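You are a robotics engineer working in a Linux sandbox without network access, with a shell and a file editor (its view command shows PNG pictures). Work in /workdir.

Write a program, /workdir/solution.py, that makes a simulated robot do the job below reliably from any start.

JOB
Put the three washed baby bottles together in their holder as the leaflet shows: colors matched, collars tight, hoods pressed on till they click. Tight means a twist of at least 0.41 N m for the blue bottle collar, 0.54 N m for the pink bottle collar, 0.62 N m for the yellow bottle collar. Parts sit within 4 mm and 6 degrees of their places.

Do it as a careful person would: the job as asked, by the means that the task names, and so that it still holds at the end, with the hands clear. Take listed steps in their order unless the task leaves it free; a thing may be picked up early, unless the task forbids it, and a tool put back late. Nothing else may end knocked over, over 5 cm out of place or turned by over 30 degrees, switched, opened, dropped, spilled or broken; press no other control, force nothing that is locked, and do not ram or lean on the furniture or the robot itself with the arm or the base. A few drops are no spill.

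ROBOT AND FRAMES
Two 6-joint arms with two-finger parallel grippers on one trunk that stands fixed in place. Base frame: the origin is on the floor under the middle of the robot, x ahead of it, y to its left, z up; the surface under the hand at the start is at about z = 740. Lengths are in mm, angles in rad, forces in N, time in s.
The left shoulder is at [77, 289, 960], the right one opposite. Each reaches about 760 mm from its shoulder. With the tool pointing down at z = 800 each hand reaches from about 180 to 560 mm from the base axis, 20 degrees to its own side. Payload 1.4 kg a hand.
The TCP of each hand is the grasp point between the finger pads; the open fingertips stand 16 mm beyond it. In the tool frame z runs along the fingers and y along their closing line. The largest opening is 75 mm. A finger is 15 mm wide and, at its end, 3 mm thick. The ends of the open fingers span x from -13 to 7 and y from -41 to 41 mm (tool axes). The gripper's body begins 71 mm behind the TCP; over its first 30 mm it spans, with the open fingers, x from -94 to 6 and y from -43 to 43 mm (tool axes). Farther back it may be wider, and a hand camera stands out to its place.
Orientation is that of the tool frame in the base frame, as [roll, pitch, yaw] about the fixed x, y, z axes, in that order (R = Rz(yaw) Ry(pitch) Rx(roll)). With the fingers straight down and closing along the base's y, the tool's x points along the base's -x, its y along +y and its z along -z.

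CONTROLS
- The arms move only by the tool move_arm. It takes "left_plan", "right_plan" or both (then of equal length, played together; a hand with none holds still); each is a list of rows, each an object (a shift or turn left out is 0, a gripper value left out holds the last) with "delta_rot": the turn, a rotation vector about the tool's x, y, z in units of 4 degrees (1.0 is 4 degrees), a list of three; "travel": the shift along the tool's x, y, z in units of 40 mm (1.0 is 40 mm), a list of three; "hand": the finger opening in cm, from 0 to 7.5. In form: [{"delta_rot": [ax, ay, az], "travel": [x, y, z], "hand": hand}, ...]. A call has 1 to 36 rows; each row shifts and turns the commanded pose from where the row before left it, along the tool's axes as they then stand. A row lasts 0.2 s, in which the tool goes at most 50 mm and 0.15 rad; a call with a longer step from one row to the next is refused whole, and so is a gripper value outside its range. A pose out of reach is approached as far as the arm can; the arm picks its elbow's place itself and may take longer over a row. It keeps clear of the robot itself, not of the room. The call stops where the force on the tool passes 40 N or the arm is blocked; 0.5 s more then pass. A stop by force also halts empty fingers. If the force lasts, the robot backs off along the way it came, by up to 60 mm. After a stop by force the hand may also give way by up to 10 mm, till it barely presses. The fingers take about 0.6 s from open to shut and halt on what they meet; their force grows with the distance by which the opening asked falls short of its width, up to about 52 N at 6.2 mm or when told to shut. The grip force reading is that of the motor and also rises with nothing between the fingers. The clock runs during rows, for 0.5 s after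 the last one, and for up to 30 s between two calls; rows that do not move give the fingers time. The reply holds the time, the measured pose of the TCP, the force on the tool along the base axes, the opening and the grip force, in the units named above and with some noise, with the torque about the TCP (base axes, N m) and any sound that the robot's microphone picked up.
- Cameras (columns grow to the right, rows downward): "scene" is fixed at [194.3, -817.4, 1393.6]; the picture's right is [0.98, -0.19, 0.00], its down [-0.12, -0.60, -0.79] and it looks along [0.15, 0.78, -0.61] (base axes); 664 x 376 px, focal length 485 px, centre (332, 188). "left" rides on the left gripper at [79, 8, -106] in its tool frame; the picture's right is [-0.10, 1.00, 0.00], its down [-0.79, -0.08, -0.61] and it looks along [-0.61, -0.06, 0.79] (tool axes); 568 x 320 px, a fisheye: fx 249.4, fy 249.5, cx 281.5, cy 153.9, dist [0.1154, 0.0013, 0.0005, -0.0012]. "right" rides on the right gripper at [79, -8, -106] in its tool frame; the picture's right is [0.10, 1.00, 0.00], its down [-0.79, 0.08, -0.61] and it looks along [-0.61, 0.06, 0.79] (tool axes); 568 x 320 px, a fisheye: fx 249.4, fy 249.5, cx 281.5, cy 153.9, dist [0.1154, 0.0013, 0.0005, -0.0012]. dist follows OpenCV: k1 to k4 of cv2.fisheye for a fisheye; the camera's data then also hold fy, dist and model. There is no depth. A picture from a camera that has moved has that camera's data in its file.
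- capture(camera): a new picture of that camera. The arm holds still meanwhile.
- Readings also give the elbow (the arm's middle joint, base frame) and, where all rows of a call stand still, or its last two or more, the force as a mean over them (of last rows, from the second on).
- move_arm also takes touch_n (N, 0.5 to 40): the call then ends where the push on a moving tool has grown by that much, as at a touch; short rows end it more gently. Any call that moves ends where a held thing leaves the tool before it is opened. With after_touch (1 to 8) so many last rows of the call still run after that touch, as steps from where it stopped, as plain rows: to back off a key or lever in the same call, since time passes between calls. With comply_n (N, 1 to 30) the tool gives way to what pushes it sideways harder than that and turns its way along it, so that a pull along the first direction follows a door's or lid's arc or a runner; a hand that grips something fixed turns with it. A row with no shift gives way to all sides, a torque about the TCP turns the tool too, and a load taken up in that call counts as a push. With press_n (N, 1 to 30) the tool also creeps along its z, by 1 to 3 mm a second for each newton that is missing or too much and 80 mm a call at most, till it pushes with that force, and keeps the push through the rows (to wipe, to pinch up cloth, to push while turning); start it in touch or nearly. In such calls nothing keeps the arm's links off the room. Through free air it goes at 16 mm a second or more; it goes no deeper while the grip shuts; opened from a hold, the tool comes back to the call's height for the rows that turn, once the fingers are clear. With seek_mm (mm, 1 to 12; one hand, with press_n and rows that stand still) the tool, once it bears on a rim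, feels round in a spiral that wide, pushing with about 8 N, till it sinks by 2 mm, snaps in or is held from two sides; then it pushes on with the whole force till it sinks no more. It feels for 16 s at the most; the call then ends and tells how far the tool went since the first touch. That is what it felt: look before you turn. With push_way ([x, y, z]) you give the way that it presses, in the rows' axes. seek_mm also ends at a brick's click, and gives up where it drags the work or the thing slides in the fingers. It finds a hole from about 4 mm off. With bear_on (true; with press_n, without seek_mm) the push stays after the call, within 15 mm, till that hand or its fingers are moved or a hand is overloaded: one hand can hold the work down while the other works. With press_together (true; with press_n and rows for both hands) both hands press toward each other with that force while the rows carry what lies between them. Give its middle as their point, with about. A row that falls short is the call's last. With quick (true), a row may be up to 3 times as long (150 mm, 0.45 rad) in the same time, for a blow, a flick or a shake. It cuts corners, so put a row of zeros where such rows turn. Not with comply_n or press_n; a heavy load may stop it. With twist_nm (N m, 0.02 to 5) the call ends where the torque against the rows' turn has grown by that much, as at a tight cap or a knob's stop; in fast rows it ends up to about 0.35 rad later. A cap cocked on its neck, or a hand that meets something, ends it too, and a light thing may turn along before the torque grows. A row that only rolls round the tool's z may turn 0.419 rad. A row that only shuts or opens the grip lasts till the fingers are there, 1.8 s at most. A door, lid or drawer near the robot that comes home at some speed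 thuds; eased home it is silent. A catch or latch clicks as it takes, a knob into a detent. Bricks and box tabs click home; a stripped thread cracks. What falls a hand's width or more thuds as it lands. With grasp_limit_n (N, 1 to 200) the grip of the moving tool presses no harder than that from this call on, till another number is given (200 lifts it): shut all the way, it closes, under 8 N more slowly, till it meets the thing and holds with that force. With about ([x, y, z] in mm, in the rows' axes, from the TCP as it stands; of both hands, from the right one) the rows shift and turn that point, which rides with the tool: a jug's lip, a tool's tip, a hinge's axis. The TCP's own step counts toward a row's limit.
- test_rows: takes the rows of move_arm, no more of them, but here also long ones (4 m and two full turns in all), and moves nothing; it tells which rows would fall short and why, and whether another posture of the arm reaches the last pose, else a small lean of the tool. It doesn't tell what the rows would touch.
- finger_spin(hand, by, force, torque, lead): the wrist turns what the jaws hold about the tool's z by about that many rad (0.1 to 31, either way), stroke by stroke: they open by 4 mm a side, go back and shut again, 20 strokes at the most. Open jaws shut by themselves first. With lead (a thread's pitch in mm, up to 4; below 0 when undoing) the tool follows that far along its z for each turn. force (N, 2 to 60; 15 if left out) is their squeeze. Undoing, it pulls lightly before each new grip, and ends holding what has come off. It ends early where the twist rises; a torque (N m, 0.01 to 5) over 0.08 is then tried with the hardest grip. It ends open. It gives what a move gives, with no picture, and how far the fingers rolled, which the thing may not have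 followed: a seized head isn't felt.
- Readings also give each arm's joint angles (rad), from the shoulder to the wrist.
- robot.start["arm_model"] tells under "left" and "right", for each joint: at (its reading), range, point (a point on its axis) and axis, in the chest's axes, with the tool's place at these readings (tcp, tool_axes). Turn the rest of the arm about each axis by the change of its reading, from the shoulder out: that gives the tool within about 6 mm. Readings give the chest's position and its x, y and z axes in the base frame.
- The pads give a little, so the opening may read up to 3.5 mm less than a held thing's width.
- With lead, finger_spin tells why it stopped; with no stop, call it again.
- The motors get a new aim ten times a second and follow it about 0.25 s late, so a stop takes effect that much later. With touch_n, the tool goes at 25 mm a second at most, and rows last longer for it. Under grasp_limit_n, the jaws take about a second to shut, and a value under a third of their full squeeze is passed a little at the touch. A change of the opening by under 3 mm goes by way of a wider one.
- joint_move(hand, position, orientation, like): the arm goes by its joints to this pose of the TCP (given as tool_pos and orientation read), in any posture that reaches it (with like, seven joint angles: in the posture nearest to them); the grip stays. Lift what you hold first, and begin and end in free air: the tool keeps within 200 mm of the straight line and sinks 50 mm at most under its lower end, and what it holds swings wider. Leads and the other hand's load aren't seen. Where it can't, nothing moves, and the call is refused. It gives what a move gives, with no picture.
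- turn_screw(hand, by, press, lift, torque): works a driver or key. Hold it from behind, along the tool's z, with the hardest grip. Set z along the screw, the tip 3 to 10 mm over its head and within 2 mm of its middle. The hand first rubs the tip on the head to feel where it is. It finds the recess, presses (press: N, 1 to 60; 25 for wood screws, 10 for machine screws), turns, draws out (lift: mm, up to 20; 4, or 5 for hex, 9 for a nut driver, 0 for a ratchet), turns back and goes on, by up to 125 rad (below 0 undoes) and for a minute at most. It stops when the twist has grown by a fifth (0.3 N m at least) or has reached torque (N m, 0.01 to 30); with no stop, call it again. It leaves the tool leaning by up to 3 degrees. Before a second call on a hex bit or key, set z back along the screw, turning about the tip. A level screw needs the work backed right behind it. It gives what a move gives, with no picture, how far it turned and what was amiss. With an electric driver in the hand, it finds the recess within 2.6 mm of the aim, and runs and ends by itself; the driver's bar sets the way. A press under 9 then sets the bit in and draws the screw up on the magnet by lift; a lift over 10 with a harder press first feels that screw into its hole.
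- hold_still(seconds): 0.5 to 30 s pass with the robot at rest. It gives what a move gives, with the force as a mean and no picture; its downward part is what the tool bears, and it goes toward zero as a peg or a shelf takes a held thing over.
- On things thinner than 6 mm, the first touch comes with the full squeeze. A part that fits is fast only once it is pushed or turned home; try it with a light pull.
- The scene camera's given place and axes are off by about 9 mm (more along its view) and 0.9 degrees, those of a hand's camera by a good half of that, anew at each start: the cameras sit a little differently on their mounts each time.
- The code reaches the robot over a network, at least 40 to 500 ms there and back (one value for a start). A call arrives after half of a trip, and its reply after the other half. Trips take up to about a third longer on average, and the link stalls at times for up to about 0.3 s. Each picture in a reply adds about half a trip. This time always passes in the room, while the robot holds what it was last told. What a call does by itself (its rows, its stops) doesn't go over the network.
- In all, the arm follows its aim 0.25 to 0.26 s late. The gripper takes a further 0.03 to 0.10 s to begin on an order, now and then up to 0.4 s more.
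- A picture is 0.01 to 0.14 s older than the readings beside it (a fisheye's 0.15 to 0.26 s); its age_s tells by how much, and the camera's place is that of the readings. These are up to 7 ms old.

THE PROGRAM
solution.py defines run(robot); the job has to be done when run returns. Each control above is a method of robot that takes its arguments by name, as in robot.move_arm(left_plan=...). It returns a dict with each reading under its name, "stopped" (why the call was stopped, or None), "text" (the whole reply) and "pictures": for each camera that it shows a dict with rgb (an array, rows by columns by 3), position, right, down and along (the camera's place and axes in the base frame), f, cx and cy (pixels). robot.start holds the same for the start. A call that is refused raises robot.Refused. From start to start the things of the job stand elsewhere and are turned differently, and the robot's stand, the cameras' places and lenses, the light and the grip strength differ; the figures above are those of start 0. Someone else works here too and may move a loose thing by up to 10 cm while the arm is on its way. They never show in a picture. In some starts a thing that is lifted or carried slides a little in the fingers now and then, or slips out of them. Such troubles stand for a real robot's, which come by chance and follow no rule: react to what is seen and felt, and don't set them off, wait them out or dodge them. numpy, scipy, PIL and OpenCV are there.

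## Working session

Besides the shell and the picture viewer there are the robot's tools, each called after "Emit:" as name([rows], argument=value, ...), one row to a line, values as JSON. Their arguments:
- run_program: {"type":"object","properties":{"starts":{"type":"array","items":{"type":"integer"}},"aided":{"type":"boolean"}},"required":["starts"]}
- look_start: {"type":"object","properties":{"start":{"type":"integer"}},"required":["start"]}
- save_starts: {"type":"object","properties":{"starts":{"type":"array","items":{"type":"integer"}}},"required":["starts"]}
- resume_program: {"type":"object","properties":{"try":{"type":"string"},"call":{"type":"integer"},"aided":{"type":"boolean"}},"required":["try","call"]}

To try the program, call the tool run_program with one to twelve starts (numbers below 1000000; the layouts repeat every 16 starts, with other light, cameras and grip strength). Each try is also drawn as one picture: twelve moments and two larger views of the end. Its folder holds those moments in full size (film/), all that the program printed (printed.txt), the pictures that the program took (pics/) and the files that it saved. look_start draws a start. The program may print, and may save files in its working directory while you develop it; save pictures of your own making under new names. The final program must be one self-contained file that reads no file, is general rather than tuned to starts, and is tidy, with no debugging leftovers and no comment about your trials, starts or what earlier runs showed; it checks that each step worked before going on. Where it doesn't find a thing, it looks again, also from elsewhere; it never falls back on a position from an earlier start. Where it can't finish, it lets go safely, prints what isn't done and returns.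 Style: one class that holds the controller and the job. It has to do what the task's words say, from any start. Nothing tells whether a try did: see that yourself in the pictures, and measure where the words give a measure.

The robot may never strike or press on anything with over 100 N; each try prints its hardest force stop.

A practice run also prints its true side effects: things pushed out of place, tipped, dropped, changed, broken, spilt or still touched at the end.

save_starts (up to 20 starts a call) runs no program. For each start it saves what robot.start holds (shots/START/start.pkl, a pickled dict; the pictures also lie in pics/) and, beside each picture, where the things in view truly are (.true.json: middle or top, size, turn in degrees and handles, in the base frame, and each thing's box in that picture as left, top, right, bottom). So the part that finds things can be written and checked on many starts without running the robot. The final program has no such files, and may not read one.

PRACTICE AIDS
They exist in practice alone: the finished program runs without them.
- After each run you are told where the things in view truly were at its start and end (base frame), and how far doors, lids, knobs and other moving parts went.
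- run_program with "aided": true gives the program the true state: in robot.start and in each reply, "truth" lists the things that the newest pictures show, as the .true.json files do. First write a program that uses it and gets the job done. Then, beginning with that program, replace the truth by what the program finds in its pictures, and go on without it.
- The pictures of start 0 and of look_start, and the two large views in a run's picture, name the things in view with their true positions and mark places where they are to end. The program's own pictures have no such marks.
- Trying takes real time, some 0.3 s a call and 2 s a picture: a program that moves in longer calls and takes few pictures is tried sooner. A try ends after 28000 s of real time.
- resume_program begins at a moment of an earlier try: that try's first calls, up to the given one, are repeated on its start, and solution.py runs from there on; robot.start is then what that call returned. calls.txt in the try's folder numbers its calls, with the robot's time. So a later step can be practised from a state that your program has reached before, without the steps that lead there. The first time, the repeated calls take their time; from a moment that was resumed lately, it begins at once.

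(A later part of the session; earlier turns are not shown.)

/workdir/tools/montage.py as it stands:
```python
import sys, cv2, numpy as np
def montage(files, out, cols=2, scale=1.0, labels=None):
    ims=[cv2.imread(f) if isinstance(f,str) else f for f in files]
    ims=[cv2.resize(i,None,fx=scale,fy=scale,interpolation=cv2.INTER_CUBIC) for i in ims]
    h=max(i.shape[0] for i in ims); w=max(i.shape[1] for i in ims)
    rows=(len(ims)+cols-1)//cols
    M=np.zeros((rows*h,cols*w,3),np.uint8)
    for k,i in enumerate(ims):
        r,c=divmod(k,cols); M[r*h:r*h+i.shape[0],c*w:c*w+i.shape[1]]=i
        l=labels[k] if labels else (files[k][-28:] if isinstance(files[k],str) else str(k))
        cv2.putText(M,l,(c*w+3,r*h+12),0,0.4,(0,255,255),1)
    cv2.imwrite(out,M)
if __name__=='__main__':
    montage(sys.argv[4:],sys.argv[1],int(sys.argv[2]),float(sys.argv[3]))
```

```bash
cd /workdir && cat src/f_search.py src/g_plan.py
```

```text
    # ---------------------------------------------------------------- finding things

    def unmasked(self, view):
        """A picture that is 1 where no hand is in the way."""
        if not hasattr(view, "mask"):
            height, width = view.image.shape[:2]
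            pixels = np.stack(np.meshgrid(np.arange(2, width, 4), np.arange(2, height, 4)), -1)
            camera = self.camera(view)
            points = apply(camera, 300 * self.rays(view, pixels.reshape(-1, 2)))
            free = ~self.behind_hands(view, camera[:3, 3], points, margin=4).reshape(pixels.shape[:2])
            view.mask = cv2.resize(np.float32(free), (width, height))
            view.mask[[0, -1]] = view.mask[:, [0, -1]] = 0
        return view.mask

    def balance(self, views):
        """Notes each camera's colour cast, taking the brightest things that it saw for white."""
        for arm in self.arms.values():
            pixels = np.vstack([view.image[::3, ::3].reshape(-1, 3) for view in views if view.posture.arm is arm])
            pixels = pixels[pixels.max(1) < 0.97]
            bright = pixels[pixels.min(1) > np.percentile(pixels.min(1), 92)]
            arm.white = np.median(bright / bright.mean(1, keepdims=True), 0)

    @staticmethod
    def likeness(view, kind, colour):
        """From 0 to 1, how much each pixel has the part's colour; glare shifts and pales a colour."""
        hue, saturation, value = cv2.split(cv2.cvtColor(view.image / view.posture.arm.white, cv2.COLOR_RGB2HSV))
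        glare = 1 + np.clip(20 * view.image.max(2) - 18.5, 0, 1.5)
        off = ((hue - HUES[colour][0] + 180) % 360 - 180) / HUES[colour][1] / glare
        least, usual = SATURATION[kind]
        return (np.exp(-np.square(off * off)) * np.clip((saturation * glare - least) / (usual - least), 0, 1)
                * np.clip(value / 0.08 - 0.75, 0, 1))

    @staticmethod
    def floor_grid(area, step):
        x, y = np.meshgrid(*(np.arange(low, high, step) for low, high in area.T), indexing="ij")
        return np.dstack([x, y, np.full_like(x, TABLE)])

    @staticmethod
    def peaks(score, count, apart):
        """Indices of the highest local peaks of a map."""
        tops = np.argwhere(score >= cv2.dilate(np.float32(score), np.ones((apart, apart), np.uint8)) - 1e-7)
        return [tuple(top) for top in tops[np.argsort(-score[tuple(tops.T)])[:count]]]

    def colour_votes(self, views, kind, colour, feet):
        """For a grid of places of an upright part, the share of the pictures that show its colours there."""
        votes, voters = np.zeros((2, len(SPOTS[kind]), *feet.shape[:2]))
        for view in views:
            camera = self.camera(view)
            toward = camera[:3, 3] - feet
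            level, nearness = unit(toward * [1, 1, 0]), np.minimum(1, (350 / norm(toward, axis=2)) ** 2)
            like = self.likeness(view, kind, colour)
            for k, (radius, height, coloured) in enumerate(SPOTS[kind]):
                pixels = self.project(view, camera, feet + radius * level + height * EZ)
                weight = self.sample(self.unmasked(view), pixels) * nearness
                votes[k] += weight * abs(1 - coloured - self.sample(like, pixels))
                voters[k] += weight
        shares = votes / (voters + 0.3)
        coloured = np.array(SPOTS[kind])[:, 2] > 0
        return np.float32(shares[coloured].mean(0) * np.minimum(1, 2 * shares[~coloured].min(0, initial=1)))

    def best_views(self, views, point, count=5):
        def merit(view):
            camera = self.camera(view)
            pixels = self.project(view, camera, point + 15 * np.vstack([np.eye(3), -np.eye(3)]))
            return self.sample(self.unmasked(view), pixels[None]).mean() ** 2 / norm(point - camera[:3, 3])
        return sorted(views, key=merit, reverse=True)[:count]

    def crowded(self, kind, pose, ignore=()):
        """Whether a known part already fills this place."""
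        shape = self.shapes[kind]
        middle = apply(pose, EZ * shape.height / 2)
        return any(norm((apply(self.pose(part), EZ * part.shape.height / 2) - middle)[:2])
                   < 0.7 * (shape.radius + part.shape.radius)
                   for part in self.parts if part.parent is None and all(part is not each for each in ignore))

    def search(self, views, kind, colour, area=WORK_AREA, ignore=()):
        """Fits of upright parts of this kind and colour in the pictures, each with a merit of up to about 1."""
        feet = self.floor_grid(area, 4.0) + STAND.get(kind, 0) * EZ
        votes = self.colour_votes(views, kind, colour, feet)
        score = cv2.GaussianBlur(votes, (0, 0), 1.5) - cv2.GaussianBlur(votes, (0, 0), 8)
        found, tried = [], 0
        for top in self.peaks(score, 20, 13):
            pose = frame(np.eye(3), feet[top])
            if score[top] < 0.08 or tried > 2 + 2 * WANTED.count((kind, colour)) or self.crowded(kind, pose, ignore):
                continue
            tried += 1
            spread = [6, 6, 1.5 if self.parts else 5, 0.003, 0.003, 0.003]
            fit = self.fit(self.best_views(views, apply(pose, EZ * SPOTS[kind][0][1])), self.shapes[kind], pose,
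                           np.diag(np.square(spread)), ignore)
            if fit:
                fit.kind, fit.colour = kind, colour
                fit.votes = self.colour_votes(views, kind, colour, fit.pose[None, None, :3, 3])[0, 0]
                fit.merit = fit.match / USUAL_MATCH[kind] * min(1, fit.votes / 0.45) ** 0.5
                found.append(fit)
        return found

    def search_holder(self, views, area=WORK_AREA, ignore=()):
        """The pose of the holder, found as three rims in a row, with its x to the robot's left; or None."""
        step, cup = 2.0, self.shapes["cup"]
        rims = self.floor_grid(area, step) + (cup.height - 1) * EZ
        grain, voters = np.zeros((*rims.shape[:2], 2)), np.full(rims.shape[:2], 0.5)
        for view in views:
            camera = self.camera(view)
            pixels = self.project(view, camera, rims)
            weight = self.sample(self.unmasked(view), pixels) * np.minimum(
                1, (300 / norm(rims - camera[:3, 3], axis=2)) ** 3)
            grain += weight[..., None] * self.grain(self.sample(view.image, pixels))
            voters += weight
        across, down = np.meshgrid(*[np.arange(-18, 19) * step] * 2)
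        ring = (abs(np.hypot(across, down) - 29) < 3) * (across + 1j * down) ** 2 / (across ** 2 + down ** 2 + 1e-9)
        rings = sum(cv2.filter2D(np.float32(grain[..., k] / voters), -1, part / abs(ring).sum())
                    for k, part in enumerate((ring.real, ring.imag)))
        headings = np.arange(0, np.pi, 0.025)
        rows = np.array([rings + sum(
            cv2.warpAffine(rings, np.c_[np.eye(2), way * CUP_PITCH / step * np.array([np.sin(heading), np.cos(heading)])],
                           rings.shape[::-1]) for way in (1, -1)) for heading in headings])
        top = self.peaks(rows.max(0), 1, 3)[0]
        pose = frame(rot(headings[rows[:, top[0], top[1]].argmax()] * EZ), [*rims[top][:2], TABLE])
        cups = [pose @ frame(np.eye(3), way * CUP_PITCH * EX) for way in (1, 0, -1)]
        fits = [self.fit(self.best_views(views, each[:3, 3]), cup, each,
                         np.diag(np.square([3, 3, 1, 0.003, 0.003, 0.003])), ignore) for each in cups]
        return pose if np.median([fit.match if fit else 0 for fit in fits]) > 0.4 else None

    def adopt(self, fit):
        """Takes a part that a search has found into the filter."""
        pose = frame(np.eye(3), [*fit.pose[:2, 3], TABLE + STAND.get(fit.kind, 0)])
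        part = self.add_part(fit.kind, fit.colour, pose, [3, 3, 0.3, 0.002, 0.002, 0.002])
        for edges in fit.outlines:
            self.sight(edges.view, part)
        return part

    def missing(self):
        return Counter(WANTED) - Counter((part.kind, part.colour) for part in self.parts)

    def pick_out(self, views, least, colours=HUES, area=WORK_AREA):
        """Adopts the best fits of the parts still missing; one far from the other parts counts for less."""
        fits = [fit for kind, colour in self.missing() if colour in colours
                for fit in self.search(views, kind, colour, area)]
        for fit in fits:
            away = min((norm((self.pose(part) - fit.pose)[:2, 3]) for part in self.parts), default=0)
            fit.merit -= np.interp(away, [130, 230], [0, 0.2])
        for fit in sorted(fits, key=lambda fit: -fit.merit):
            if fit.merit > least and self.missing()[fit.kind, fit.colour] and not self.crowded(fit.kind, fit.pose):
                self.adopt(fit)

    def adopt_holder(self, views, pose):
        self.holder = self.add_part("holder", None, pose, [3, 3, 0.3, 0.002, 0.002, 0.03])
        self.cups = {colour: self.add_part("cup", colour, frame(np.eye(3), way * CUP_PITCH * EX), [0.05] * 3 + [1e-4] * 3,
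                                           self.holder) for colour, way in zip(COLOURS, (1, 0, -1))}
        for cup in self.cups.values():
            for view in self.best_views(views, self.pose(cup)[:3, 3]):
                self.sight(view, cup)

    def adopt_rack(self):
        """The rack stands under the row of vents."""
        vents = [part for part in self.parts if part.kind == "vent"]
        feet = np.array([self.pose(vent)[:2, 3] for vent in vents])
        along = np.linalg.svd(feet - feet.mean(0))[2][0]
        pose = frame(rot(np.arctan2(along[1], along[0]) * EZ), [*feet.mean(0), TABLE])
        rack = self.add_part("rack", None, pose, [0.01] * 3 + [1e-4] * 3)
        for vent in vents:
            self.attach(vent, rack)

    # ---------------------------------------------------------------- planning

    def riders(self, thing):
        """The thing and all parts that it carries."""
        return [thing] + [rider for part in self.parts if part.parent is thing for rider in self.riders(part)]

    def obstacles(self, ignore=()):
        """Rounded blocks on the table, as rows of x, y, heading, half length, half width, rounding and top."""
        carried = [part for arm in self.arms.values() for part in self.riders(arm)]
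        rows = []
        for part in self.parts + self.stands:
            pose = self.pose(part)
            if any(part is each for each in [*ignore, *carried]):
                continue
            if part.shape:
                half = pose[:3, 2] * part.shape.height / 2
                middle, sideways = pose[:3, 3] + half, norm(pose[:2, 2])
                rows.append([*middle[:2], np.arctan2(half[1], half[0]), norm(half[:2]), 0, part.shape.radius,
                             middle[2] + abs(half[2]) + part.shape.radius * sideways])
            else:
                length, width, height = BLOCKS[part.kind]
                rows.append([*pose[:2, 3], np.arctan2(pose[1, 0], pose[0, 0]), length, width, 0, TABLE + height])
        return np.array(rows + self.surroundings)

    def note_surroundings(self):
        """The robot's own stand, and the neighbours' work on either side of the parts."""
        spread = [self.pose(part)[1, 3] for part in self.parts]
        self.surroundings = [[-50, 0, 0, 200, 600, 0, 925], [500, max(spread) + 380, 0, 500, 300, 0, 830],
                             [500, min(spread) - 380, 0, 500, 300, 0, 830]]

    def balls(self, arm, opening, load=True):
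        """Balls, in the tool's frame, that fill the hand, and what it carries."""
        finger = FINGER_BALLS + [0, opening / 2, 0, 0]
        balls = [finger, finger * [1, -1, 1, 1], BODY_BALLS]
        for part in self.riders(arm)[1:] if load else ():
            rim = [(part.shape.radius * np.cos(angle), part.shape.radius * np.sin(angle), height)
                   for angle in np.arange(8) * np.pi / 4 for height in (0, part.shape.height)]
            balls.append(np.c_[apply(inv(self.tool(arm)) @ self.pose(part), rim), np.zeros(len(rim))])
        return np.vstack(balls)

    @staticmethod
    def gaps(pose, balls, obstacles):
        """For each ball and obstacle, the room between them sideways and upward."""
        points = apply(pose, balls[:, :3])
        x, y, heading, length, width, rounding, top = obstacles.T
        local = ((points[:, 0] + 1j * points[:, 1])[:, None] - x - 1j * y) * np.exp(-1j * heading)
        aside = np.hypot(np.maximum(abs(local.real) - length, 0), np.maximum(abs(local.imag) - width, 0))
        return aside - rounding - balls[:, 3:], points[:, 2:] - top - balls[:, 3:]

    @staticmethod
    def grasp_pose(kind, foot, heading, tilt):
        lowest, depth = GRASPS[kind][:2]
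        pose = hand_pose(foot + EZ * (lowest + (14.5 - depth) * np.cos(tilt) + 4 * np.sin(tilt)), heading, tilt)
        return shifted(pose, -depth * pose[:3, 2])

    @staticmethod
    def bearing(arm, point):
        return np.arctan2(point[1] - arm.points[0, 1], point[0] - arm.points[0, 0])

    def ease(self, arm, pose, balls, obstacles, rise):
        """Up to 1, how well the hand fits at pose and rise above it; below 0 it collides or cannot reach."""
        leeway = min(self.leeway(arm, pose), self.leeway(arm, raised(pose, rise)))
        if leeway < 0:
            return leeway - 1
        aside, above = self.gaps(pose, balls, obstacles)
        over_table = apply(pose, BODY_BALLS[-1, :3])[2] - BODY_BALLS[-1, 3] - TABLE
        return min(1, leeway / 0.1, np.maximum(aside - 1, 2.5 * above).min() / 18, (over_table + 7) / 18)

    def approaches(self, kind, foot, rise, ignore):
        """For each hand and tilt, headings from which a part at foot might be held, and the ease of each."""
        obstacles, table = self.obstacles(ignore), {}
        for (hand, arm), tilt in product(self.arms.items(), TILTS):
            balls = self.balls(arm, GRASPS[kind][2], load=False)
            headings = self.bearing(arm, foot) + SWINGS
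            table[hand, tilt] = headings, np.array([
                self.ease(arm, self.grasp_pose(kind, foot, heading, tilt), balls, obstacles, rise)
                for heading in headings])
        return table

    def best_approaches(self, kind, foot, rise, ignore):
        return {way: (ease[best], headings[best])
                for way, (headings, ease) in self.approaches(kind, foot, rise, ignore).items()
                for best in [(ease - 0.12 * abs(SWINGS)).argmax()]}

    def ways_from(self, part, ignore=()):
        rise = part.shape.height - GRASPS[part.kind][0] + 20
        return self.best_approaches(part.kind, self.pose(part)[:3, 3], rise, [*self.stack_of(part), *ignore])

    def ways_to(self, kind, parent):
        clear, _, rest, _ = HEIGHTS[kind]
        return self.best_approaches(kind, apply(self.pose(parent), rest * EZ), clear - rest + 15, self.stack_of(parent))

    def stack_of(self, part):
        """The parts that stand or lie on one axis with this one."""
        while getattr(part.parent, "shape", None):
            part = part.parent
        return self.riders(part)

    @staticmethod
    def route(sources, targets):
        """The best hand and tilt for both ends of a move."""
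        def merit(way):
            eases = sources[way][0], targets[way][0]
            return min(eases) + 0.1 * sum(eases) - 0.3 * abs(way[1] - 0.5)
        way = max(sources, key=merit)
        return SimpleNamespace(hand=way[0], tilt=way[1], take=sources[way][1], give=targets[way][1], merit=merit(way),
                               ease=min(sources[way][0], targets[way][0]))

    def within_reach(self, arm, pose):
        inward = unit((arm.points[0] - pose[:3, 3]) * [1, 1, 0])
        tries = (shifted(pose, inward * distance) for distance in range(0, 100, 10))
        return next((each for each in tries if self.leeway(arm, each) > -0.02), pose)

    def way_over(self, arm, goal, opening):
        """Poses that lead the hand and its load up, round the arm's base over all things, and down to goal."""
        start, pivot = self.tool(arm), arm.points[0]
        obstacles, balls = self.obstacles(), self.balls(arm, opening)
        swing = self.bearing(arm, goal[:3, 3]) - self.bearing(arm, start[:3, 3])
        end = turned(goal, -swing * EZ, pivot)
        shift, spin = (end - start)[:3, 3], rotvec(end[:3, :3] @ start[:3, :3].T)
        count = int(max(norm((goal - start)[:2, 3]) / 28, (norm(spin) + abs(swing)) / 0.1)) + 1
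        cruise = CRUISE if norm((goal - start)[:2, 3]) > 60 else TABLE

        def lifted(pose):
            aside, above = self.gaps(pose, balls, obstacles)
            return raised(pose, max(0, (14 - above[aside < 14]).max(initial=0)))

        path = [lifted(turned(frame(rot(spin * s) @ start[:3, :3], start[:3, 3] + shift * s), swing * s * EZ, pivot))
                for s in np.linspace(0, 1, count + 1)]
        ends = [self.within_reach(arm, path[0]), self.within_reach(arm, path[-1])]
        path = [raised(pose, max(0, cruise - (apply(pose, balls[:, :3])[:, 2] - balls[:, 3]).min()))
                for pose in path]
        heights = np.array([lifted(self.within_reach(arm, pose))[2, 3] for pose in path])
        heights = np.minimum(np.maximum.accumulate(heights), np.maximum.accumulate(heights[::-1])[::-1])
        path = [self.within_reach(arm, raised(pose, height - pose[2, 3])) for pose, height in zip(path, heights)]
        return [ends[0], *path, ends[1], goal]
```

```bash
cd /workdir && cat src/h_handle.py src/i_job.py
```

```text
    # ---------------------------------------------------------------- handling

    def travel(self, arm, goal, opening=None):
        """Moves the hand over everything to goal."""
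        arm.parked = False
        width = max(opening or 0, self.read(arm, "gripper_width"))
        self.move(arm, *self.way_over(arm, goal, width), opening=opening)

    def park(self, arm):
        if not arm.parked:
            self.travel(arm, hand_pose(np.array(PARKING) * [1, arm.side, 1], 0.3 * arm.side, 0.3))
            arm.parked = True

    def inspect(self, arm, needed, others=()):
        """Takes a picture and learns from the parts in it; those needed must be where they are expected."""
        view = self.look(arm)
        for part in others:
            if all(part is not each for each in needed):
                self.sight(view, part)
        for part in needed:
            match = self.sight(view, part)
            if match is not None and match < 0.55:
                raise Mishap(f"the {part.colour} {part.kind} is not where it was")
        return view

    def near(self, point, distance=110):
        return [part for part in self.parts if norm((self.pose(part)[:3, 3] - point)[:2]) < distance]

    def close_on(self, arm, kind):
        width = self.grip(arm, 0)
        if abs(width - GRASPS[kind][3]) > 3.5:
            self.let_go(arm, GRASPS[kind][2])
            raise Mishap(f"the fingers closed to {width:.0f} mm on the {kind}")

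    def take_over(self, arm, part):
        """Notes that the hand carries the part, centred between its fingers."""
        self.disturb(part, 0.7)
        self.attach(part, arm)
        self.loosen(part, [0.7, 2, 0.7, 0.02, 0.012, 0.02])
        self.pin(part, part.local[:3, 3] * [1, 0, 1], unit(part.local[:3, 2] * [1, 0, 1]), [99, 0.4, 99, 0.004, 9, 0.004])

    def check_hold(self, arm, kind):
        if self.read(arm, "gripper_width") < GRASPS[kind][3] - 4:
            raise Mishap(f"the {kind} slipped from the fingers")

    def reach_for(self, arm, part, heading, tilt, deeper=0.0):
        """Brings the open fingers round a standing part."""
        def goal(rise=0.0):
            return raised(self.grasp_pose(part.kind, self.pose(part)[:3, 3], heading, tilt), rise - deeper)

        self.park(self.arms[OTHER[arm.name]])
        top = max(self.pose(each)[2, 3] + each.shape.height for each in self.stack_of(part))
        rise = top - self.pose(part)[2, 3] - GRASPS[part.kind][0] + 18
        self.travel(arm, goal(rise), GRASPS[part.kind][2])
        self.inspect(arm, [part], self.near(self.pose(part)[:3, 3]))
        self.move(arm, goal(rise - 12), goal(), step=12)
        self.inspect(arm, [part])
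        self.settle(arm, goal(), within=1.3)

    def fetch(self, arm, part, heading, tilt):
        self.reach_for(arm, part, heading, tilt)
        self.close_on(arm, part.kind)
        self.take_over(arm, part)
        self.inspect(arm, [part])
        self.move(arm, raised(self.tool(arm), 70 if part.kind == "vent" else 20), step=12)
        self.check_hold(arm, part.kind)

    def holding_at(self, arm, part, target, heading, tilt):
        """The hand's pose at which the part that it carries has the target's foot and axis."""
        held, pose = inv(self.tool(arm)) @ self.pose(part), hand_pose(0, heading, tilt)
        axes = rot(leaning(pose[:3, :3] @ held[:3, 2], target[:3, 2])) @ pose[:3, :3]
        return frame(axes, target[:3, 3] - axes @ held[:3, 3])

    def insert(self, arm, part, parent, heading, tilt, gripped=None):
        """Lowers a carried part into or onto its parent until it rests there; the hand keeps hold of it."""
        def goal(height, aside=(0, 0)):
            return self.holding_at(arm, part, self.pose(parent) @ frame(np.eye(3), [*aside, height]), heading, tilt)

        def check():
            self.check_hold(arm, gripped or part.kind)
            self.inspect(arm, [part, parent], self.near(self.pose(parent)[:3, 3]) + self.riders(part))

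        clear, close, rest, _ = HEIGHTS[part.kind]
        self.travel(arm, goal(clear + 16))
        check()
        for aside in ((0, 0), (0, 0), (0, 1.2), (0, -1.2), (1.2, 0), (-1.2, 0)):
            self.move(arm, *[goal(clear + 6)] * int(close < clear < self.seating(part, parent)[2]), goal(close, aside), step=10)
            check()
            self.settle(arm, goal(close, aside), within=0.7)
            self.move(arm, goal(rest - 1.5, aside), step=5, push=0)
            self.move(arm, self.tool(arm), push=4)
            self.disturb(parent, 0.4)
            self.disturb(part, 0.3)
            check()
            if self.seating(part, parent)[2] < rest + 2.2:
                return
        raise Mishap(f"the {part.colour} {part.kind} does not go in")

    def seating(self, part, parent):
        return apply(inv(self.pose(parent)), self.pose(part)[:3, 3])

    def hand_over(self, arm, part, parent, gripped, height):
        """Opens the fingers on a part that rests on its parent at about this height."""
        self.let_go(arm, GRASPS[gripped][2])
        self.attach(part, parent)
        self.loosen(part, [0.7, 0.7, 1.5, 0.02, 0.02, 0])
        self.disturb(parent, 0.4)
        self.pin(part, height * EZ, EZ, [0.5 if part.kind == "bottle" else 1.5] * 2 + [1.5, 0.02, 0.02, 9])

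    def withdraw(self, arm, part):
        """Lifts the hand off a stack and makes sure that the part sits as it should."""
        top = max(self.pose(each)[2, 3] + each.shape.height for each in self.stack_of(part))
        self.move(arm, self.within_reach(arm, raised(self.tool(arm), top + 28 - self.tool(arm)[2, 3])), step=15)
        self.inspect(arm, [part], self.stack_of(part))

    def fit_on(self, part, parent, route):
        """Takes a loose part to its place."""
        arm, kind = self.arms[route.hand], part.kind
        self.fetch(arm, part, route.take, route.tilt)
        self.insert(arm, part, parent, route.give, route.tilt)
        if kind == "hood":
            self.press_home(arm, part, parent)
        self.hand_over(arm, part, parent, kind, HEIGHTS[kind][2 if kind == "collar" else 3])
        self.withdraw(arm, part)
        local = self.local(part)
        if norm(local[:2, 3]) > 3 or local[2, 3] > HEIGHTS[kind][2] + 2.5 or norm(local[:2, 2]) > 0.08:
            raise Mishap(f"the {part.colour} {kind} does not sit right")
        if kind != "collar":
            self.pin(part, HEIGHTS[kind][3] * EZ, EZ, [99, 99, 0.3, 0.008, 0.008, 9])

    def heard(self, *sounds):
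        return any(sound in line for line in self.reading["text"].splitlines() if "heard" in line for sound in sounds)

    def press_home(self, arm, hood, bottle):
        for force in (10, 17, 24, 31):
            self.move(arm, self.tool(arm), push=force)
            if self.heard("snap", "click"):
                return
        raise Mishap(f"the {hood.colour} hood does not click")

    def free_spot(self, part, targets):
        """A free place among the parts, and a route there, from which the part is easily taken to targets."""
        grid = self.floor_grid(WORK_AREA, 15.0).reshape(-1, 3)
        grid = grid[[cv2.pointPolygonTest(self.ground, tuple(point[:2]), False) > 0 for point in grid]]
        room = self.gaps(np.eye(4), np.c_[grid, 0 * grid[:, 0]], self.obstacles([part]))[0].min(1)
        sources, options, rise = self.ways_from(part), [], part.shape.height + 20
        for _ in range(8):
            spot = grid[(np.minimum(room, 70) - 0.02 * norm(grid - TWIST_PLACE, axis=1)).argmax()]
            if room.max() > part.shape.radius + 15:
                ways = self.best_approaches(part.kind, spot, rise, [part])
                route = self.route(sources, ways)
                options.append((min(route.merit, self.route(ways, targets).merit), spot, route))
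            room = np.where(norm(grid - spot, axis=1) < 60, 0, room)
        if not options:
            raise Unfinished(f"there is no free place for the {part.colour} {part.kind}")
        return max(options, key=lambda option: option[0])[1:]

    def relay(self, part, targets):
        """Moves a loose part to a place on the table where it is easier to take."""
        spot, route = self.free_spot(part, targets)
        arm, target = self.arms[route.hand], frame(np.eye(3), spot)
        self.fetch(arm, part, route.take, route.tilt)
        self.travel(arm, self.holding_at(arm, part, raised(target, 25), route.give, route.tilt))
        self.check_hold(arm, part.kind)
        self.inspect(arm, [part], self.near(spot, 160))
        self.move(arm, self.holding_at(arm, part, raised(target, -2), route.give, route.tilt), step=6, push=0)
        self.let_go(arm, GRASPS[part.kind][2])
        self.put(part, None, frame(np.eye(3), [*self.pose(part)[:2, 3], TABLE]), [2, 2, 0.3, 0.002, 0.002, 0.002])
        self.withdraw(arm, part)

    # ---------------------------------------------------------------- collars

    def stroke_plan(self, collar):
        """The hand, tilt and falling run of headings for the longest stroke round a collar on its bottle."""
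        options = []
        for (hand, tilt), (headings, ease) in self.approaches(
                "collar", self.pose(collar)[:3, 3] - 6 * EZ, 55, self.stack_of(collar)).items():
            for first, last in combinations(range(len(headings)), 2):
                span, least = headings[last] - headings[first], ease[first:last + 1].min()
                if least > 0 and span < 1.7:
                    options.append((span * min(1, least / 0.6) - 0.5 * abs(tilt - 0.5) - 0.1 * abs(SWINGS[[first, last]].sum()),
                                    hand, tilt, headings[first:last + 1][::-1]))
        if not options:
            raise Unfinished(f"no hand can turn the {collar.colour} collar")
        return max(options, key=lambda option: option[0])[1:]

    def run_down(self, collar):
        """Screws a collar down in the holder, stroke by stroke, pushing so that the bottle stays."""
        hand, tilt, headings = self.stroke_plan(collar)
        arm, home, span = self.arms[hand], HEIGHTS["collar"][3], headings[0] - headings[-1]
        self.reach_for(arm, collar, headings[0], tilt, deeper=4)
        for stroke in range(int(22 / span)):
            if self.local(collar)[2, 3] < home + 0.8 and stroke * span > 8:
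                return arm, headings[0], tilt
            self.close_on(arm, "collar")
            start, foot = self.tool(arm), self.pose(collar)[:3, 3]
            self.move(arm, *[turned(start, (heading - headings[0]) * EZ, foot) for heading in headings[1:]],
                      step=20, turn=0.2, push=12)
            self.let_go(arm, GRASPS["collar"][2])
            self.disturb(collar, 0.6)
            self.loosen(collar, [0, 0, 0.6, 0, 0, 0])
            self.move(arm, *[self.grasp_pose("collar", foot - 4 * EZ, heading, tilt) for heading in headings[-2::-1]],
                      step=20, turn=0.2)
            self.inspect(arm, [collar], self.stack_of(collar))
            self.settle(arm, self.grasp_pose("collar", self.pose(collar)[:3, 3] - 4 * EZ, headings[0], tilt), within=1.5)
        raise Mishap(f"the {collar.colour} collar does not run down its thread")

    def twist(self, bottle, upper, lower, angle):
        """Turns the collar's hand and the bottle's hand against each other; gives the twist between them."""
        aims = {}
        for arm, way in ((upper, -1), (lower, 1)):
            axis = arm.aim @ inv(self.tool(arm)) @ self.pose(bottle)
            aims[arm.name] = [turned(arm.aim, way * angle * share * axis[:3, 2], axis[:3, 3])
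                              for share in (0.35, 0.7, 1, 1, 1)]
        if not self.send(aims):
            raise Mishap(f"the hands were stopped: {self.reading['stopped']}")
        return (self.read(upper, "moment") - self.read(lower, "moment"))[2] / 2

    def tighten(self, collar, upper, heading, tilt):
        """Lifts the bottle by its collar, twists the collar tight against the other hand, and puts the bottle back."""
        bottle, lower = collar.parent, self.arms[OTHER[upper.name]]
        cup, across = bottle.parent, (1.6 if upper.name == "right" else -1.1)
        self.close_on(upper, "collar")
        self.take_over(upper, bottle)
        self.move(upper, raised(self.tool(upper), 45), step=10)
        station = frame(np.eye(3), TWIST_PLACE)
        for _ in range(8):
            self.travel(upper, self.holding_at(upper, bottle, station, across, tilt))
            self.check_hold(upper, "collar")
            self.inspect(upper, [bottle], self.riders(bottle))
            for back in (110, 45, 0):
                goal = hand_pose(apply(self.pose(bottle), 40 * EZ), -across, 1.35) @ frame(np.eye(3), -back * EZ)
                if back == 110:
                    self.travel(lower, goal, 75)
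                else:
                    self.move(lower, goal, step=15)
                self.inspect(lower, [bottle])
            self.settle(lower, hand_pose(apply(self.pose(bottle), 40 * EZ), -across, 1.35), within=1.5)
            self.close_on(lower, "bottle")
            torque, steps = 0, 0
            while torque < 2 * TIGHT[collar.colour] and steps < 16:
                torque, steps = self.twist(bottle, upper, lower, 0.04), steps + 1
            while steps and self.twist(bottle, upper, lower, -0.04) > 0.25:
                steps -= 1
            self.send({upper.name: [self.slack(upper)] * 3, lower.name: [self.slack(lower)] * 3 + [75]})
            self.move(lower, self.tool(lower) @ frame(np.eye(3), -110 * EZ), step=25)
            self.disturb(bottle, 1)
            if torque >= 2 * TIGHT[collar.colour]:
                break
        self.park(lower)
        self.insert(upper, bottle, cup, heading, tilt, "collar")
        self.hand_over(upper, bottle, cup, "collar", HEIGHTS["bottle"][3])
        self.withdraw(upper, bottle)
        if torque < 2 * TIGHT[collar.colour]:
            raise Mishap(f"the {collar.colour} collar does not get tight")

    # ---------------------------------------------------------------- the job

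    def find_parts(self):
        views = self.survey()
        self.calibrate(views)
        self.balance(views)
        self.pick_out(views, 0.85, ("blue", "pink", "green"))
        for least in (0.85, 0.7, 0.5):
            self.pick_out(views, least)
        holder = self.search_holder(views)
        if self.missing() or holder is None:
            raise Unfinished(f"not found: {list(self.missing()) or 'the holder'}")
        self.adopt_holder(views, holder)
        self.adopt_rack()
        self.note_surroundings()
        self.ground = cv2.convexHull(np.float32([self.pose(part)[:2, 3] for part in self.parts]))

    def on(self, parent, kind):
        return next((part for part in self.parts if part.parent is parent and part.kind == kind), None)

    def place_for(self, kind, colour):
        return self.cups[colour] if kind == "bottle" else self.on(self.cups[colour], "bottle")

    def loose(self, kind):
        return [part for part in self.parts if part.kind == kind and len(self.stack_of(part)) == 1]

    def clear_behind_holder(self):
        """Fetches forward the parts that the bottles would put out of the hands' reach."""
        for part in [each for kind in ("nipple", "collar", "hood") for each in self.loose(kind)]:
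            now, around = max(self.ways_from(part).values())[0], self.surroundings
            self.surroundings = around + [[*self.pose(cup)[:2, 3], 0, 0, 0, 26, TABLE + 120] for cup in self.cups.values()]
            later = max(self.ways_from(part, [each for each in self.parts if each.parent is None]).values())[0]
            self.surroundings = around
            if later < min(0.45, now - 0.2):
                self.relay(part, self.ways_to(part.kind, self.cups["pink"]))

    def fit_next(self, kind):
        """Puts one more part of this kind in its place, the easiest first."""
        places = {colour: self.place_for(kind, colour) for colour in COLOURS}
        targets = {colour: self.ways_to(kind, place) for colour, place in places.items() if not self.on(place, kind)}
        options = [(self.route(sources, targets[colour]), part, colour)
                   for part in self.loose(kind) for sources in [self.ways_from(part)]
                   for colour in targets if part.colour == colour or part.colour not in COLOURS]
        route, part, colour = max(options, key=lambda option: option[0].merit)
        if route.ease < 0.15 and kind == "vent":
            spare = [(self.route(self.ways_from(vent), targets[colour]), vent)
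                     for vent in (self.on(place, kind) for place in places.values()) if vent]
            route, part = max(spare + [(route, part)], key=lambda option: option[0].merit)
        elif route.ease < 0.15:
            return self.relay(part, targets[colour])
        self.fit_on(part, places[colour], route)

    def steps(self):
        """The next thing to do, in the leaflet's order, or None when all is done."""
        for kind in HEIGHTS:
            for colour in COLOURS:
                collar = self.on(self.place_for(kind, colour), kind)
                if kind == "collar" and collar and colour not in self.tight:
                    return lambda: (self.tighten(collar, *self.run_down(collar)), self.tight.add(colour))
            if not all(self.on(self.place_for(kind, colour), kind) for colour in COLOURS):
                return lambda: self.fit_next(kind)

    def run(self):
        self.find_parts()
        self.clear_behind_holder()
        self.work()

    def work(self):
        while step := self.steps():
            step()
        for arm in self.arms.values():
            self.park(arm)
```

```bash
cd /workdir && cat tools/traced.py tools/show.py tools/dev.py tools/fake.py tools/ed.py tools/build.py solution.py
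```

```text
from dev import *
from main import *
import main
class Traced(BottleAssembler):
    events=None; base_call=0; depth=0; quiet=False
    def n(s): return s.base_call+len(s.robot.log)
    def note(s,tag,**k):
        if s.events is None: s.events=[]
        s.events.append(dict(k,tag=tag,call=s.n(),t=s.reading['time_s']))
    def snap(s): return dict(parts=[(p.kind,p.colour,s.pose(p),getattr(p.parent,'kind',getattr(p.parent,'name',None))) for p in s.parts],tools={h:s.tool(a) for h,a in s.arms.items()})
    def sight(s,view,part):
        m=super().sight(view,part); view.__dict__.setdefault('seen',{})[[p is part for p in s.parts].index(True)]=m; return m
    def look(s,arm):
        v=super().look(arm); s.last=v; v.call=s.n(); v.pic=sum(e[0]=='capture' for e in s.robot.log)-1; return v
    def inspect(s,arm,needed,others=()):
        try: return super().inspect(arm,needed,others)
        finally:
            v=s.last; s.note('inspect',who=sys._getframe(2 if sys._getframe(1).f_code.co_name=='check' else 1).f_code.co_name,hand=arm.name,needed=[[p is q for p in s.parts].index(True) for q in needed],seen=getattr(v,'seen',{}),truth=s.robot.truth,pic=v.pic,camera=s.camera(v),openings=v.openings,**s.snap())
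    def checkpoint(s):
        if s.quiet: return
        r,e,l=s.robot,s.events,s.__dict__.pop('last',None); n=s.n(); s.robot=s.events=None
        try: pickle.dump(s,open(f'state{n}.pkl','wb'))
        finally: s.robot,s.events=r,e
        s.dump()
    def dump(s): s.robot.save(); pickle.dump(s.events,open('events.pkl','wb'))
def _wrap(name,save):
    def f(s,*a,**k):
        if save: s.checkpoint()
        d=' '.join(f'{x.colour} {x.kind}' if hasattr(x,'kind') else x.name if hasattr(x,'mount') else '%s %.2f take %.2f give %.2f ease %.2f'%(x.hand,x.tilt,x.take,x.give,x.ease) if hasattr(x,'give') else '%.2f'%x if isinstance(x,float) else x if isinstance(x,str) else '' for x in a)
        s.note('call',name=name,what=d); r=getattr(BottleAssembler,name)(s,*a,**k)
        s.note('done',name=name,result=r if isinstance(r,(float,str,bool)) else None); return r
    setattr(Traced,name,f)
for name in('fit_on','relay','run_down','tighten','twist','press_home','close_on','recover','find_again','set_upright','steps','next_step'):
    if hasattr(BottleAssembler,name): _wrap(name,name in('steps','next_step','recover'))
def go(robot,resume=None,entry='run'):
    R=Rec(robot); t=time.time()
    if resume:
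        a=pickle.load(open(resume,'rb')); a.robot=R; a.base_call=int(resume.split('state')[-1][:-4])
    else: a=Traced(R)
    try: getattr(a,entry)()
    except Exception as e: a.note('crash',text=traceback.format_exc()); print('CRASH',repr(e),[(f.name,f.lineno) for f in traceback.extract_tb(e.__traceback__) if 'main' in f.filename][-3:]); a.checkpoint()
    finally: a.dump(); print('calls',a.n(),'real %.0f cpu %.0f'%(time.time()-t,time.process_time()))
"""show.py RUN [first last] : trace with errors against the truth;  show.py RUN -p call,call,... : overlays"""
from dev import *
from main import *
from montage import montage
def kind_of(t): k=[k for k in('collar','hood','baby','stand','vent','nipple','holder') if k in t['name']]; return {'baby':'bottle'}.get(k[0],k[0]) if k else None
def true_foot(part,truth,off=0):
    k,c,P,_=part; C=[]
    for t in truth or []:
        if k=='cup' and kind_of(t)=='holder':
            a=np.radians(t['yaw']); C+=[(np.array([*t['centre'][:2],t['foot_top_z'][0]])+j*88*np.array([np.cos(a),np.sin(a),0]),t['tilt']) for j in(-1,0,1)]
        elif kind_of(t)==k and (c not in COLOURS or c in t['name']): C.append((np.array([*t['centre'][:2],t['foot_top_z'][0]]),t['tilt']))
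    if not C: return None,None
    p,tilt=min(C,key=lambda p:norm(p[0]-P[:3,3]-off))
    return (p,tilt) if norm(p-P[:3,3]-off)<45 or c in COLOURS and k!='cup' else (None,None)
def mid(part): return np.array([*apply(part[2],EZ*PROFILES[part[0]][np.argmax([p[1] for p in PROFILES[part[0]]])][1]/2)[:2],part[2][2,3]])
def gauge(E):
    for e in E:
        if e['tag']=='inspect' and e['truth']:
            D=[(t-mid(p)) for p in e['parts'] for t in [true_foot(p,e['truth'])[0]] if t is not None and p[3] not in HANDS]
            if len(D)>2: return np.median(D,0)*[1,1,0]
    return np.zeros(3)
def run_dir(r): return glob.glob('/workdir/runs/%s*'%r.replace('_','_start'))[0] if '/' not in r else r
def overlay(d,e,a,crop=None):
    st,L=pickle.load(open(d+'/rec.pkl','rb')); p=[x for x in L if x[0]=='capture'][e['pic']][2]['pictures'][e['hand']]
    im=cv2.imread(picture_files(d)[e['pic']]); v=SimpleNamespace(focal=np.array([p['f'],p['fy']]),centre=np.array([p['cx'],p['cy']]),bend=np.r_[p['dist'][::-1],1])
    g=min(2.5,110/im[:200].mean()); im=cv2.resize(np.uint8(np.clip(im*max(g,1),0,255)),None,fx=2,fy=2,interpolation=cv2.INTER_CUBIC); C=e['camera']
    for i,(k,c,P,_) in enumerate(e['parts']):
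        if i in e['seen'] or i in e['needed']:
            pts=apply(P,a.outline(a.shapes[k],apply(inv(P),C[:3,3]),3.)[0])
            for u in (a.project(v,C,pts)+.5)*2-.5: cv2.circle(im,(int(u[0]*8),int(u[1]*8)),7,(0,0,255) if i in e['needed'] else (0,255,0),-1,cv2.LINE_AA,3)
    im=im[::-1,::-1]
    return im[:,248:888].copy() if crop else im.copy()
if __name__=='__main__':
    d=run_dir(sys.argv[1]); E=pickle.load(open(d+'/events.pkl','rb')); off=gauge(E)
    if len(sys.argv)>2 and sys.argv[2] in('-p','-w'):
        a=BottleAssembler.__new__(BottleAssembler); a.shapes={k:a.make_shape(k) for k in PROFILES}; C=list(map(int,sys.argv[3].split(',')))
        S=[e for c in C for e in E if e['tag']=='inspect' and e['call']==c]; wide=sys.argv[2]=='-w'
        montage([overlay(d,e,a,not wide) for e in S],'/workdir/view/a.png',min(len(S),2 if wide else 3),.7 if wide else .8,['%d %s'%(e['call'],e['who']) for e in S]); sys.exit()
    lo,hi=(int(sys.argv[2]),int(sys.argv[3])) if len(sys.argv)>3 else (0,1e9); st,L=pickle.load(open(d+'/rec.pkl','rb'))
    f=lambda v:'(%s)'%' '.join('%.1f'%x for x in v)
    for e in E:
        if not lo<=e['call']<=hi: continue
        if e['tag']=='call' and e['name'] not in('steps','next_step','close_on','twist'): print(e['call'],e['name'],e['what'])
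        if e['tag']=='done' and e['name']=='twist': print('%.2f'%e['result'],end=' ')
        if e['tag'] in('crash','say'): print(e['call'],e['text'].strip().split('\n')[-1])
        if e['tag']=='inspect':
            s='  %d %s %s'%(e['call'],e['who'],e['hand'][0].upper()); T=[]
            for i in e['needed']:
                p=e['parts'][i]; t,tilt=true_foot(p,e['truth'],off); m=e['seen'].get(i); T.append(t)
                s+=' | %s %s z%.1f t%.1f'%(p[0],'--' if m is None else '%.2f'%m,p[2][2,3],np.degrees(np.arccos(p[2][2,2])))+(' err%s t%d'%(f(mid(p)+off-t),tilt) if t is not None else '')
            if len(T)==2:
                s+=' || est'+f(mid(e['parts'][e['needed'][0]])-e['parts'][e['needed'][1]][2][:3,3])+(' true'+f(T[0]-T[1]) if all(t is not None for t in T) else '')
            print(s,'o:',' '.join('%s%.1f'%(e['parts'][i][0][:2],m) for i,m in e['seen'].items() if i not in e['needed'] and m is not None))
"""dev harness: recording / replaying robots, traced controller"""
import os; os.environ.setdefault('OMP_NUM_THREADS','1'); os.environ.setdefault('OPENBLAS_NUM_THREADS','1')
import sys; sys.path[:0]=['/workdir/tools','/workdir/src']
import pickle, time, glob, numpy as np, cv2, traceback
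cv2.setNumThreads(1)
np.set_printoptions(precision=2,suppress=True,linewidth=190)
class Rec:
    def __init__(s,robot): s.r=robot; s.start=robot.start; s.Refused=robot.Refused; s.log=[]; s.truth=robot.start.get('truth')
    def __getattr__(s,n):
        def f(**k):
            t=time.time(); r=getattr(s.r,n)(**k); c=dict(r)
            if n=='capture': c['pictures']={h:{a:b for a,b in p.items() if a!='rgb'} for h,p in r['pictures'].items()}
            s.log.append((n,k,c,time.time()-t))
            if n=='capture': s.truth=r.get('truth')
            return r
        return f
    def save(s,f='rec.pkl'): pickle.dump((s.start,s.log),open(f,'wb'))
def picture_files(d): return sorted((f for f in glob.glob(d+'/pics/*.png') if '/000_' not in f),key=lambda f:int(os.path.basename(f).split('_')[0]))
class Replay:
    class Refused(Exception): pass
    class End(BaseException): pass
    def __init__(s,d,i=0): s.start,s.all=pickle.load(open(d+'/rec.pkl','rb')); s.log=s.all[:i]; s.truth=s.start.get('truth'); s.files=picture_files(d)
    def __getattr__(s,n):
        def f(**k):
            while len(s.log)<len(s.all) and s.all[len(s.log)][0]=='hold_still'!=n: s.log.append(s.all[len(s.log)])
            if len(s.log)>=len(s.all): raise s.End('log ended')
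            e=s.all[len(s.log)]
            if e[0]!=n: raise s.End('call %d: %s, recorded %s'%(len(s.log),n,e[0]))
            r=e[2]
            if n=='capture':
                s.truth=r.get('truth'); rgb=cv2.imread(s.files[sum(x[0]==n for x in s.log)])[...,::-1]
                r=dict(r,pictures={h:dict(p,rgb=rgb) for h,p in r['pictures'].items()})
            s.log.append(e); return r
        return f
"""a perfect kinematic robot without pictures: runs the job's logic and checks the paths against the obstacle model"""
from traced import *
class Fake:
    class Refused(Exception): pass
    def __init__(s,a): s.a=a; s.log=[]; s.truth=None; s.r=dict(a.reading); s.cmd={h:a.arms[h].aim.copy() for h in HANDS}; s.rows=0; s.worst={}
    def move_arm(s,**k):
        a=s.a; who=[f.name for f in traceback.extract_stack() if f.filename.endswith('main.py')]; s.rows+=max(len(v) for v in k.values())+2.5
        for h in HANDS:
            arm=a.arms[h]
            for row in k.get(h+'_plan',[]):
                if 'hand' in row:
                    kind=[f.f_locals.get('kind') for f,_ in traceback.walk_stack(None) if f.f_code.co_name=='close_on']
                    s.r[h+'_gripper_width']=row['hand']*10 or GRASPS[kind[0]][3]
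                s.cmd[h]=s.cmd[h]@frame(rot(np.radians(np.array(row.get('delta_rot',[0,0,0]))*4)),np.array(row.get('travel',[0,0,0]))*40)
                q=a.joints(arm,s.cmd[h])-arm.bias-arm.strain; q0=a.joints(arm,s.pose(h)); q=q0+np.sign(q-q0)*np.maximum(abs(q-q0)-FRICTION_LAG,0)
                P=a.chain(arm,q)[0]; s.r[h+'_tool_pos']=P[:3,3]; s.r[h+'_orientation']=Rotation.from_matrix(P[:3,:3]).as_euler('xyz')
                if 'travel' in who:
                    T=a.true_tool(a.posture(arm,q))[0]; g=np.maximum(*a.gaps(T,a.balls(arm,s.r[h+'_gripper_width']),a.obstacles())).min()
                    key=who[who.index('travel')-1]; s.worst[key]=min(s.worst.get(key,(99,))[0],g),
                    s.worst['lee']=min(s.worst.get('lee',(9,))[0],a.leeway(arm,T)),
        if 'twist' in who: s.r['left_moment']=s.r['right_moment']=[0,0,0]; s.k=getattr(s,'k',0)+1; up=[h for h in HANDS if len(a.riders(a.arms[h]))>1][0]; s.r[up+'_moment']=[0,0,[1,2,3,1,0][(s.k-1)%5]]
        s.r['text']='heard: snap'; s.r['stopped']=None; s.log.append(('move_arm',)); return dict(s.r)
    def pose(s,h): return frame(Rotation.from_euler('xyz',s.r[h+'_orientation']).as_matrix(),s.r[h+'_tool_pos'])
class Blind(Traced):
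    quiet=True
    def seating(s,p,q):
        v=super().seating(p,q); return v-3*EZ
    def inspect(s,arm,needed,others=()):
        s.robot.log.append(('capture',))
        if sys._getframe(1).f_code.co_name=='run_down': s.mean[needed[0].unknowns[2]]-=.9
for s in map(int,sys.argv[1:]):
    a=pickle.load(open(f'/tmp/world{s}.pkl','rb')); a.__class__=Blind; a.tight=set(); a.ground=cv2.convexHull(np.float32([a.pose(p)[:2,3] for p in a.parts]))
    for arm in a.arms.values(): arm.strain=np.zeros(6); arm.parked=False
    a.robot=Fake(a); t=time.process_time()
    try: a.clear_behind_holder(); a.work()
    except Exception as e: print(s,repr(e),[f.name for f in traceback.extract_tb(e.__traceback__)][-3:])
    print(s,'calls',len(a.robot.log),'sim s %.0f'%(a.robot.rows*.2),'cpu %.0f'%(time.process_time()-t),{k:round(float(v[0]),2) for k,v in a.robot.worst.items()},[e['what'] for e in a.events if e.get('name')=='relay' and e['tag']=='call'],'min ease',min(float(e['what'].split()[-1]) for e in a.events if e.get('name')=='fit_on' and e['tag']=='call'),sum(e.get('name')=='fit_on' and e['tag']=='call' for e in a.events))
def sub(f,a,b,n=1):
    f=f if '/' in f else '/workdir/src/'+f
    s=open(f).read(); assert a in s,(f,a); open(f,'w').write(s.replace(a,b) if n==0 else s.replace(a,b,n))
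def cut(f,a,b,new):
    f=f if '/' in f else '/workdir/src/'+f
    s=open(f).read(); i=s.index(a); j=s.index(b,i) if b else len(s); open(f,'w').write(s[:i]+new+s[j:])
import re,os
D='/workdir/src/'
def build():
    s=open(D+'a_head.py').read()
    for tag,f in(('#CONSTANTS\n','a_const.py'),('#HELPERS\n','a_help.py')):
        s=s.replace(tag,open(D+f).read() if os.path.exists(D+f) else '')
    s=s.rstrip('\n')+'\n\n\n'+open(D+'a_init.py').read()
    for f in sorted(os.listdir(D)):
        if re.match(r'[b-z]_.*\.py$',f): s+=open(D+f).read()
    s=s.rstrip('\n')+'\n\n\ndef run(robot):\n    BottleAssembler(robot).run()\n'
    open(D+'main.py','w').write(s); return s
if __name__=='__main__': print(len(build().split('\n')),'lines')
import sys; sys.path.insert(0,'/workdir/tools')
from traced import go
def run(robot): go(robot)
```

```bash
cd /workdir && export PYTHONPATH=tools && python tools/show.py 022_16; python tools/show.py 022_24; python tools/show.py 022_18; python tools/show.py 022_20
```

```text
Traceback (most recent call last):
  File "/workdir/tools/show.py", line 2, in <module>
    from dev import *
  File "/workdir/tools/dev.py", line 4, in <module>
    import pickle, time, glob, numpy as np, cv2, traceback
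ModuleNotFoundError: No module named 'cv2'
Traceback (most recent call last):
  File "/workdir/tools/show.py", line 2, in <module>
    from dev import *
  File "/workdir/tools/dev.py", line 4, in <module>
    import pickle, time, glob, numpy as np, cv2, traceback
ModuleNotFoundError: No module named 'cv2'
Traceback (most recent call last):
  File "/workdir/tools/show.py", line 2, in <module>
    from dev import *
  File "/workdir/tools/dev.py", line 4, in <module>
    import pickle, time, glob, numpy as np, cv2, traceback
ModuleNotFoundError: No module named 'cv2'
Traceback (most recent call last):
  File "/workdir/tools/show.py", line 2, in <module>
    from dev import *
  File "/workdir/tools/dev.py", line 4, in <module>
    import pickle, time, glob, numpy as np, cv2, traceback
ModuleNotFoundError: No module named 'cv2'
```

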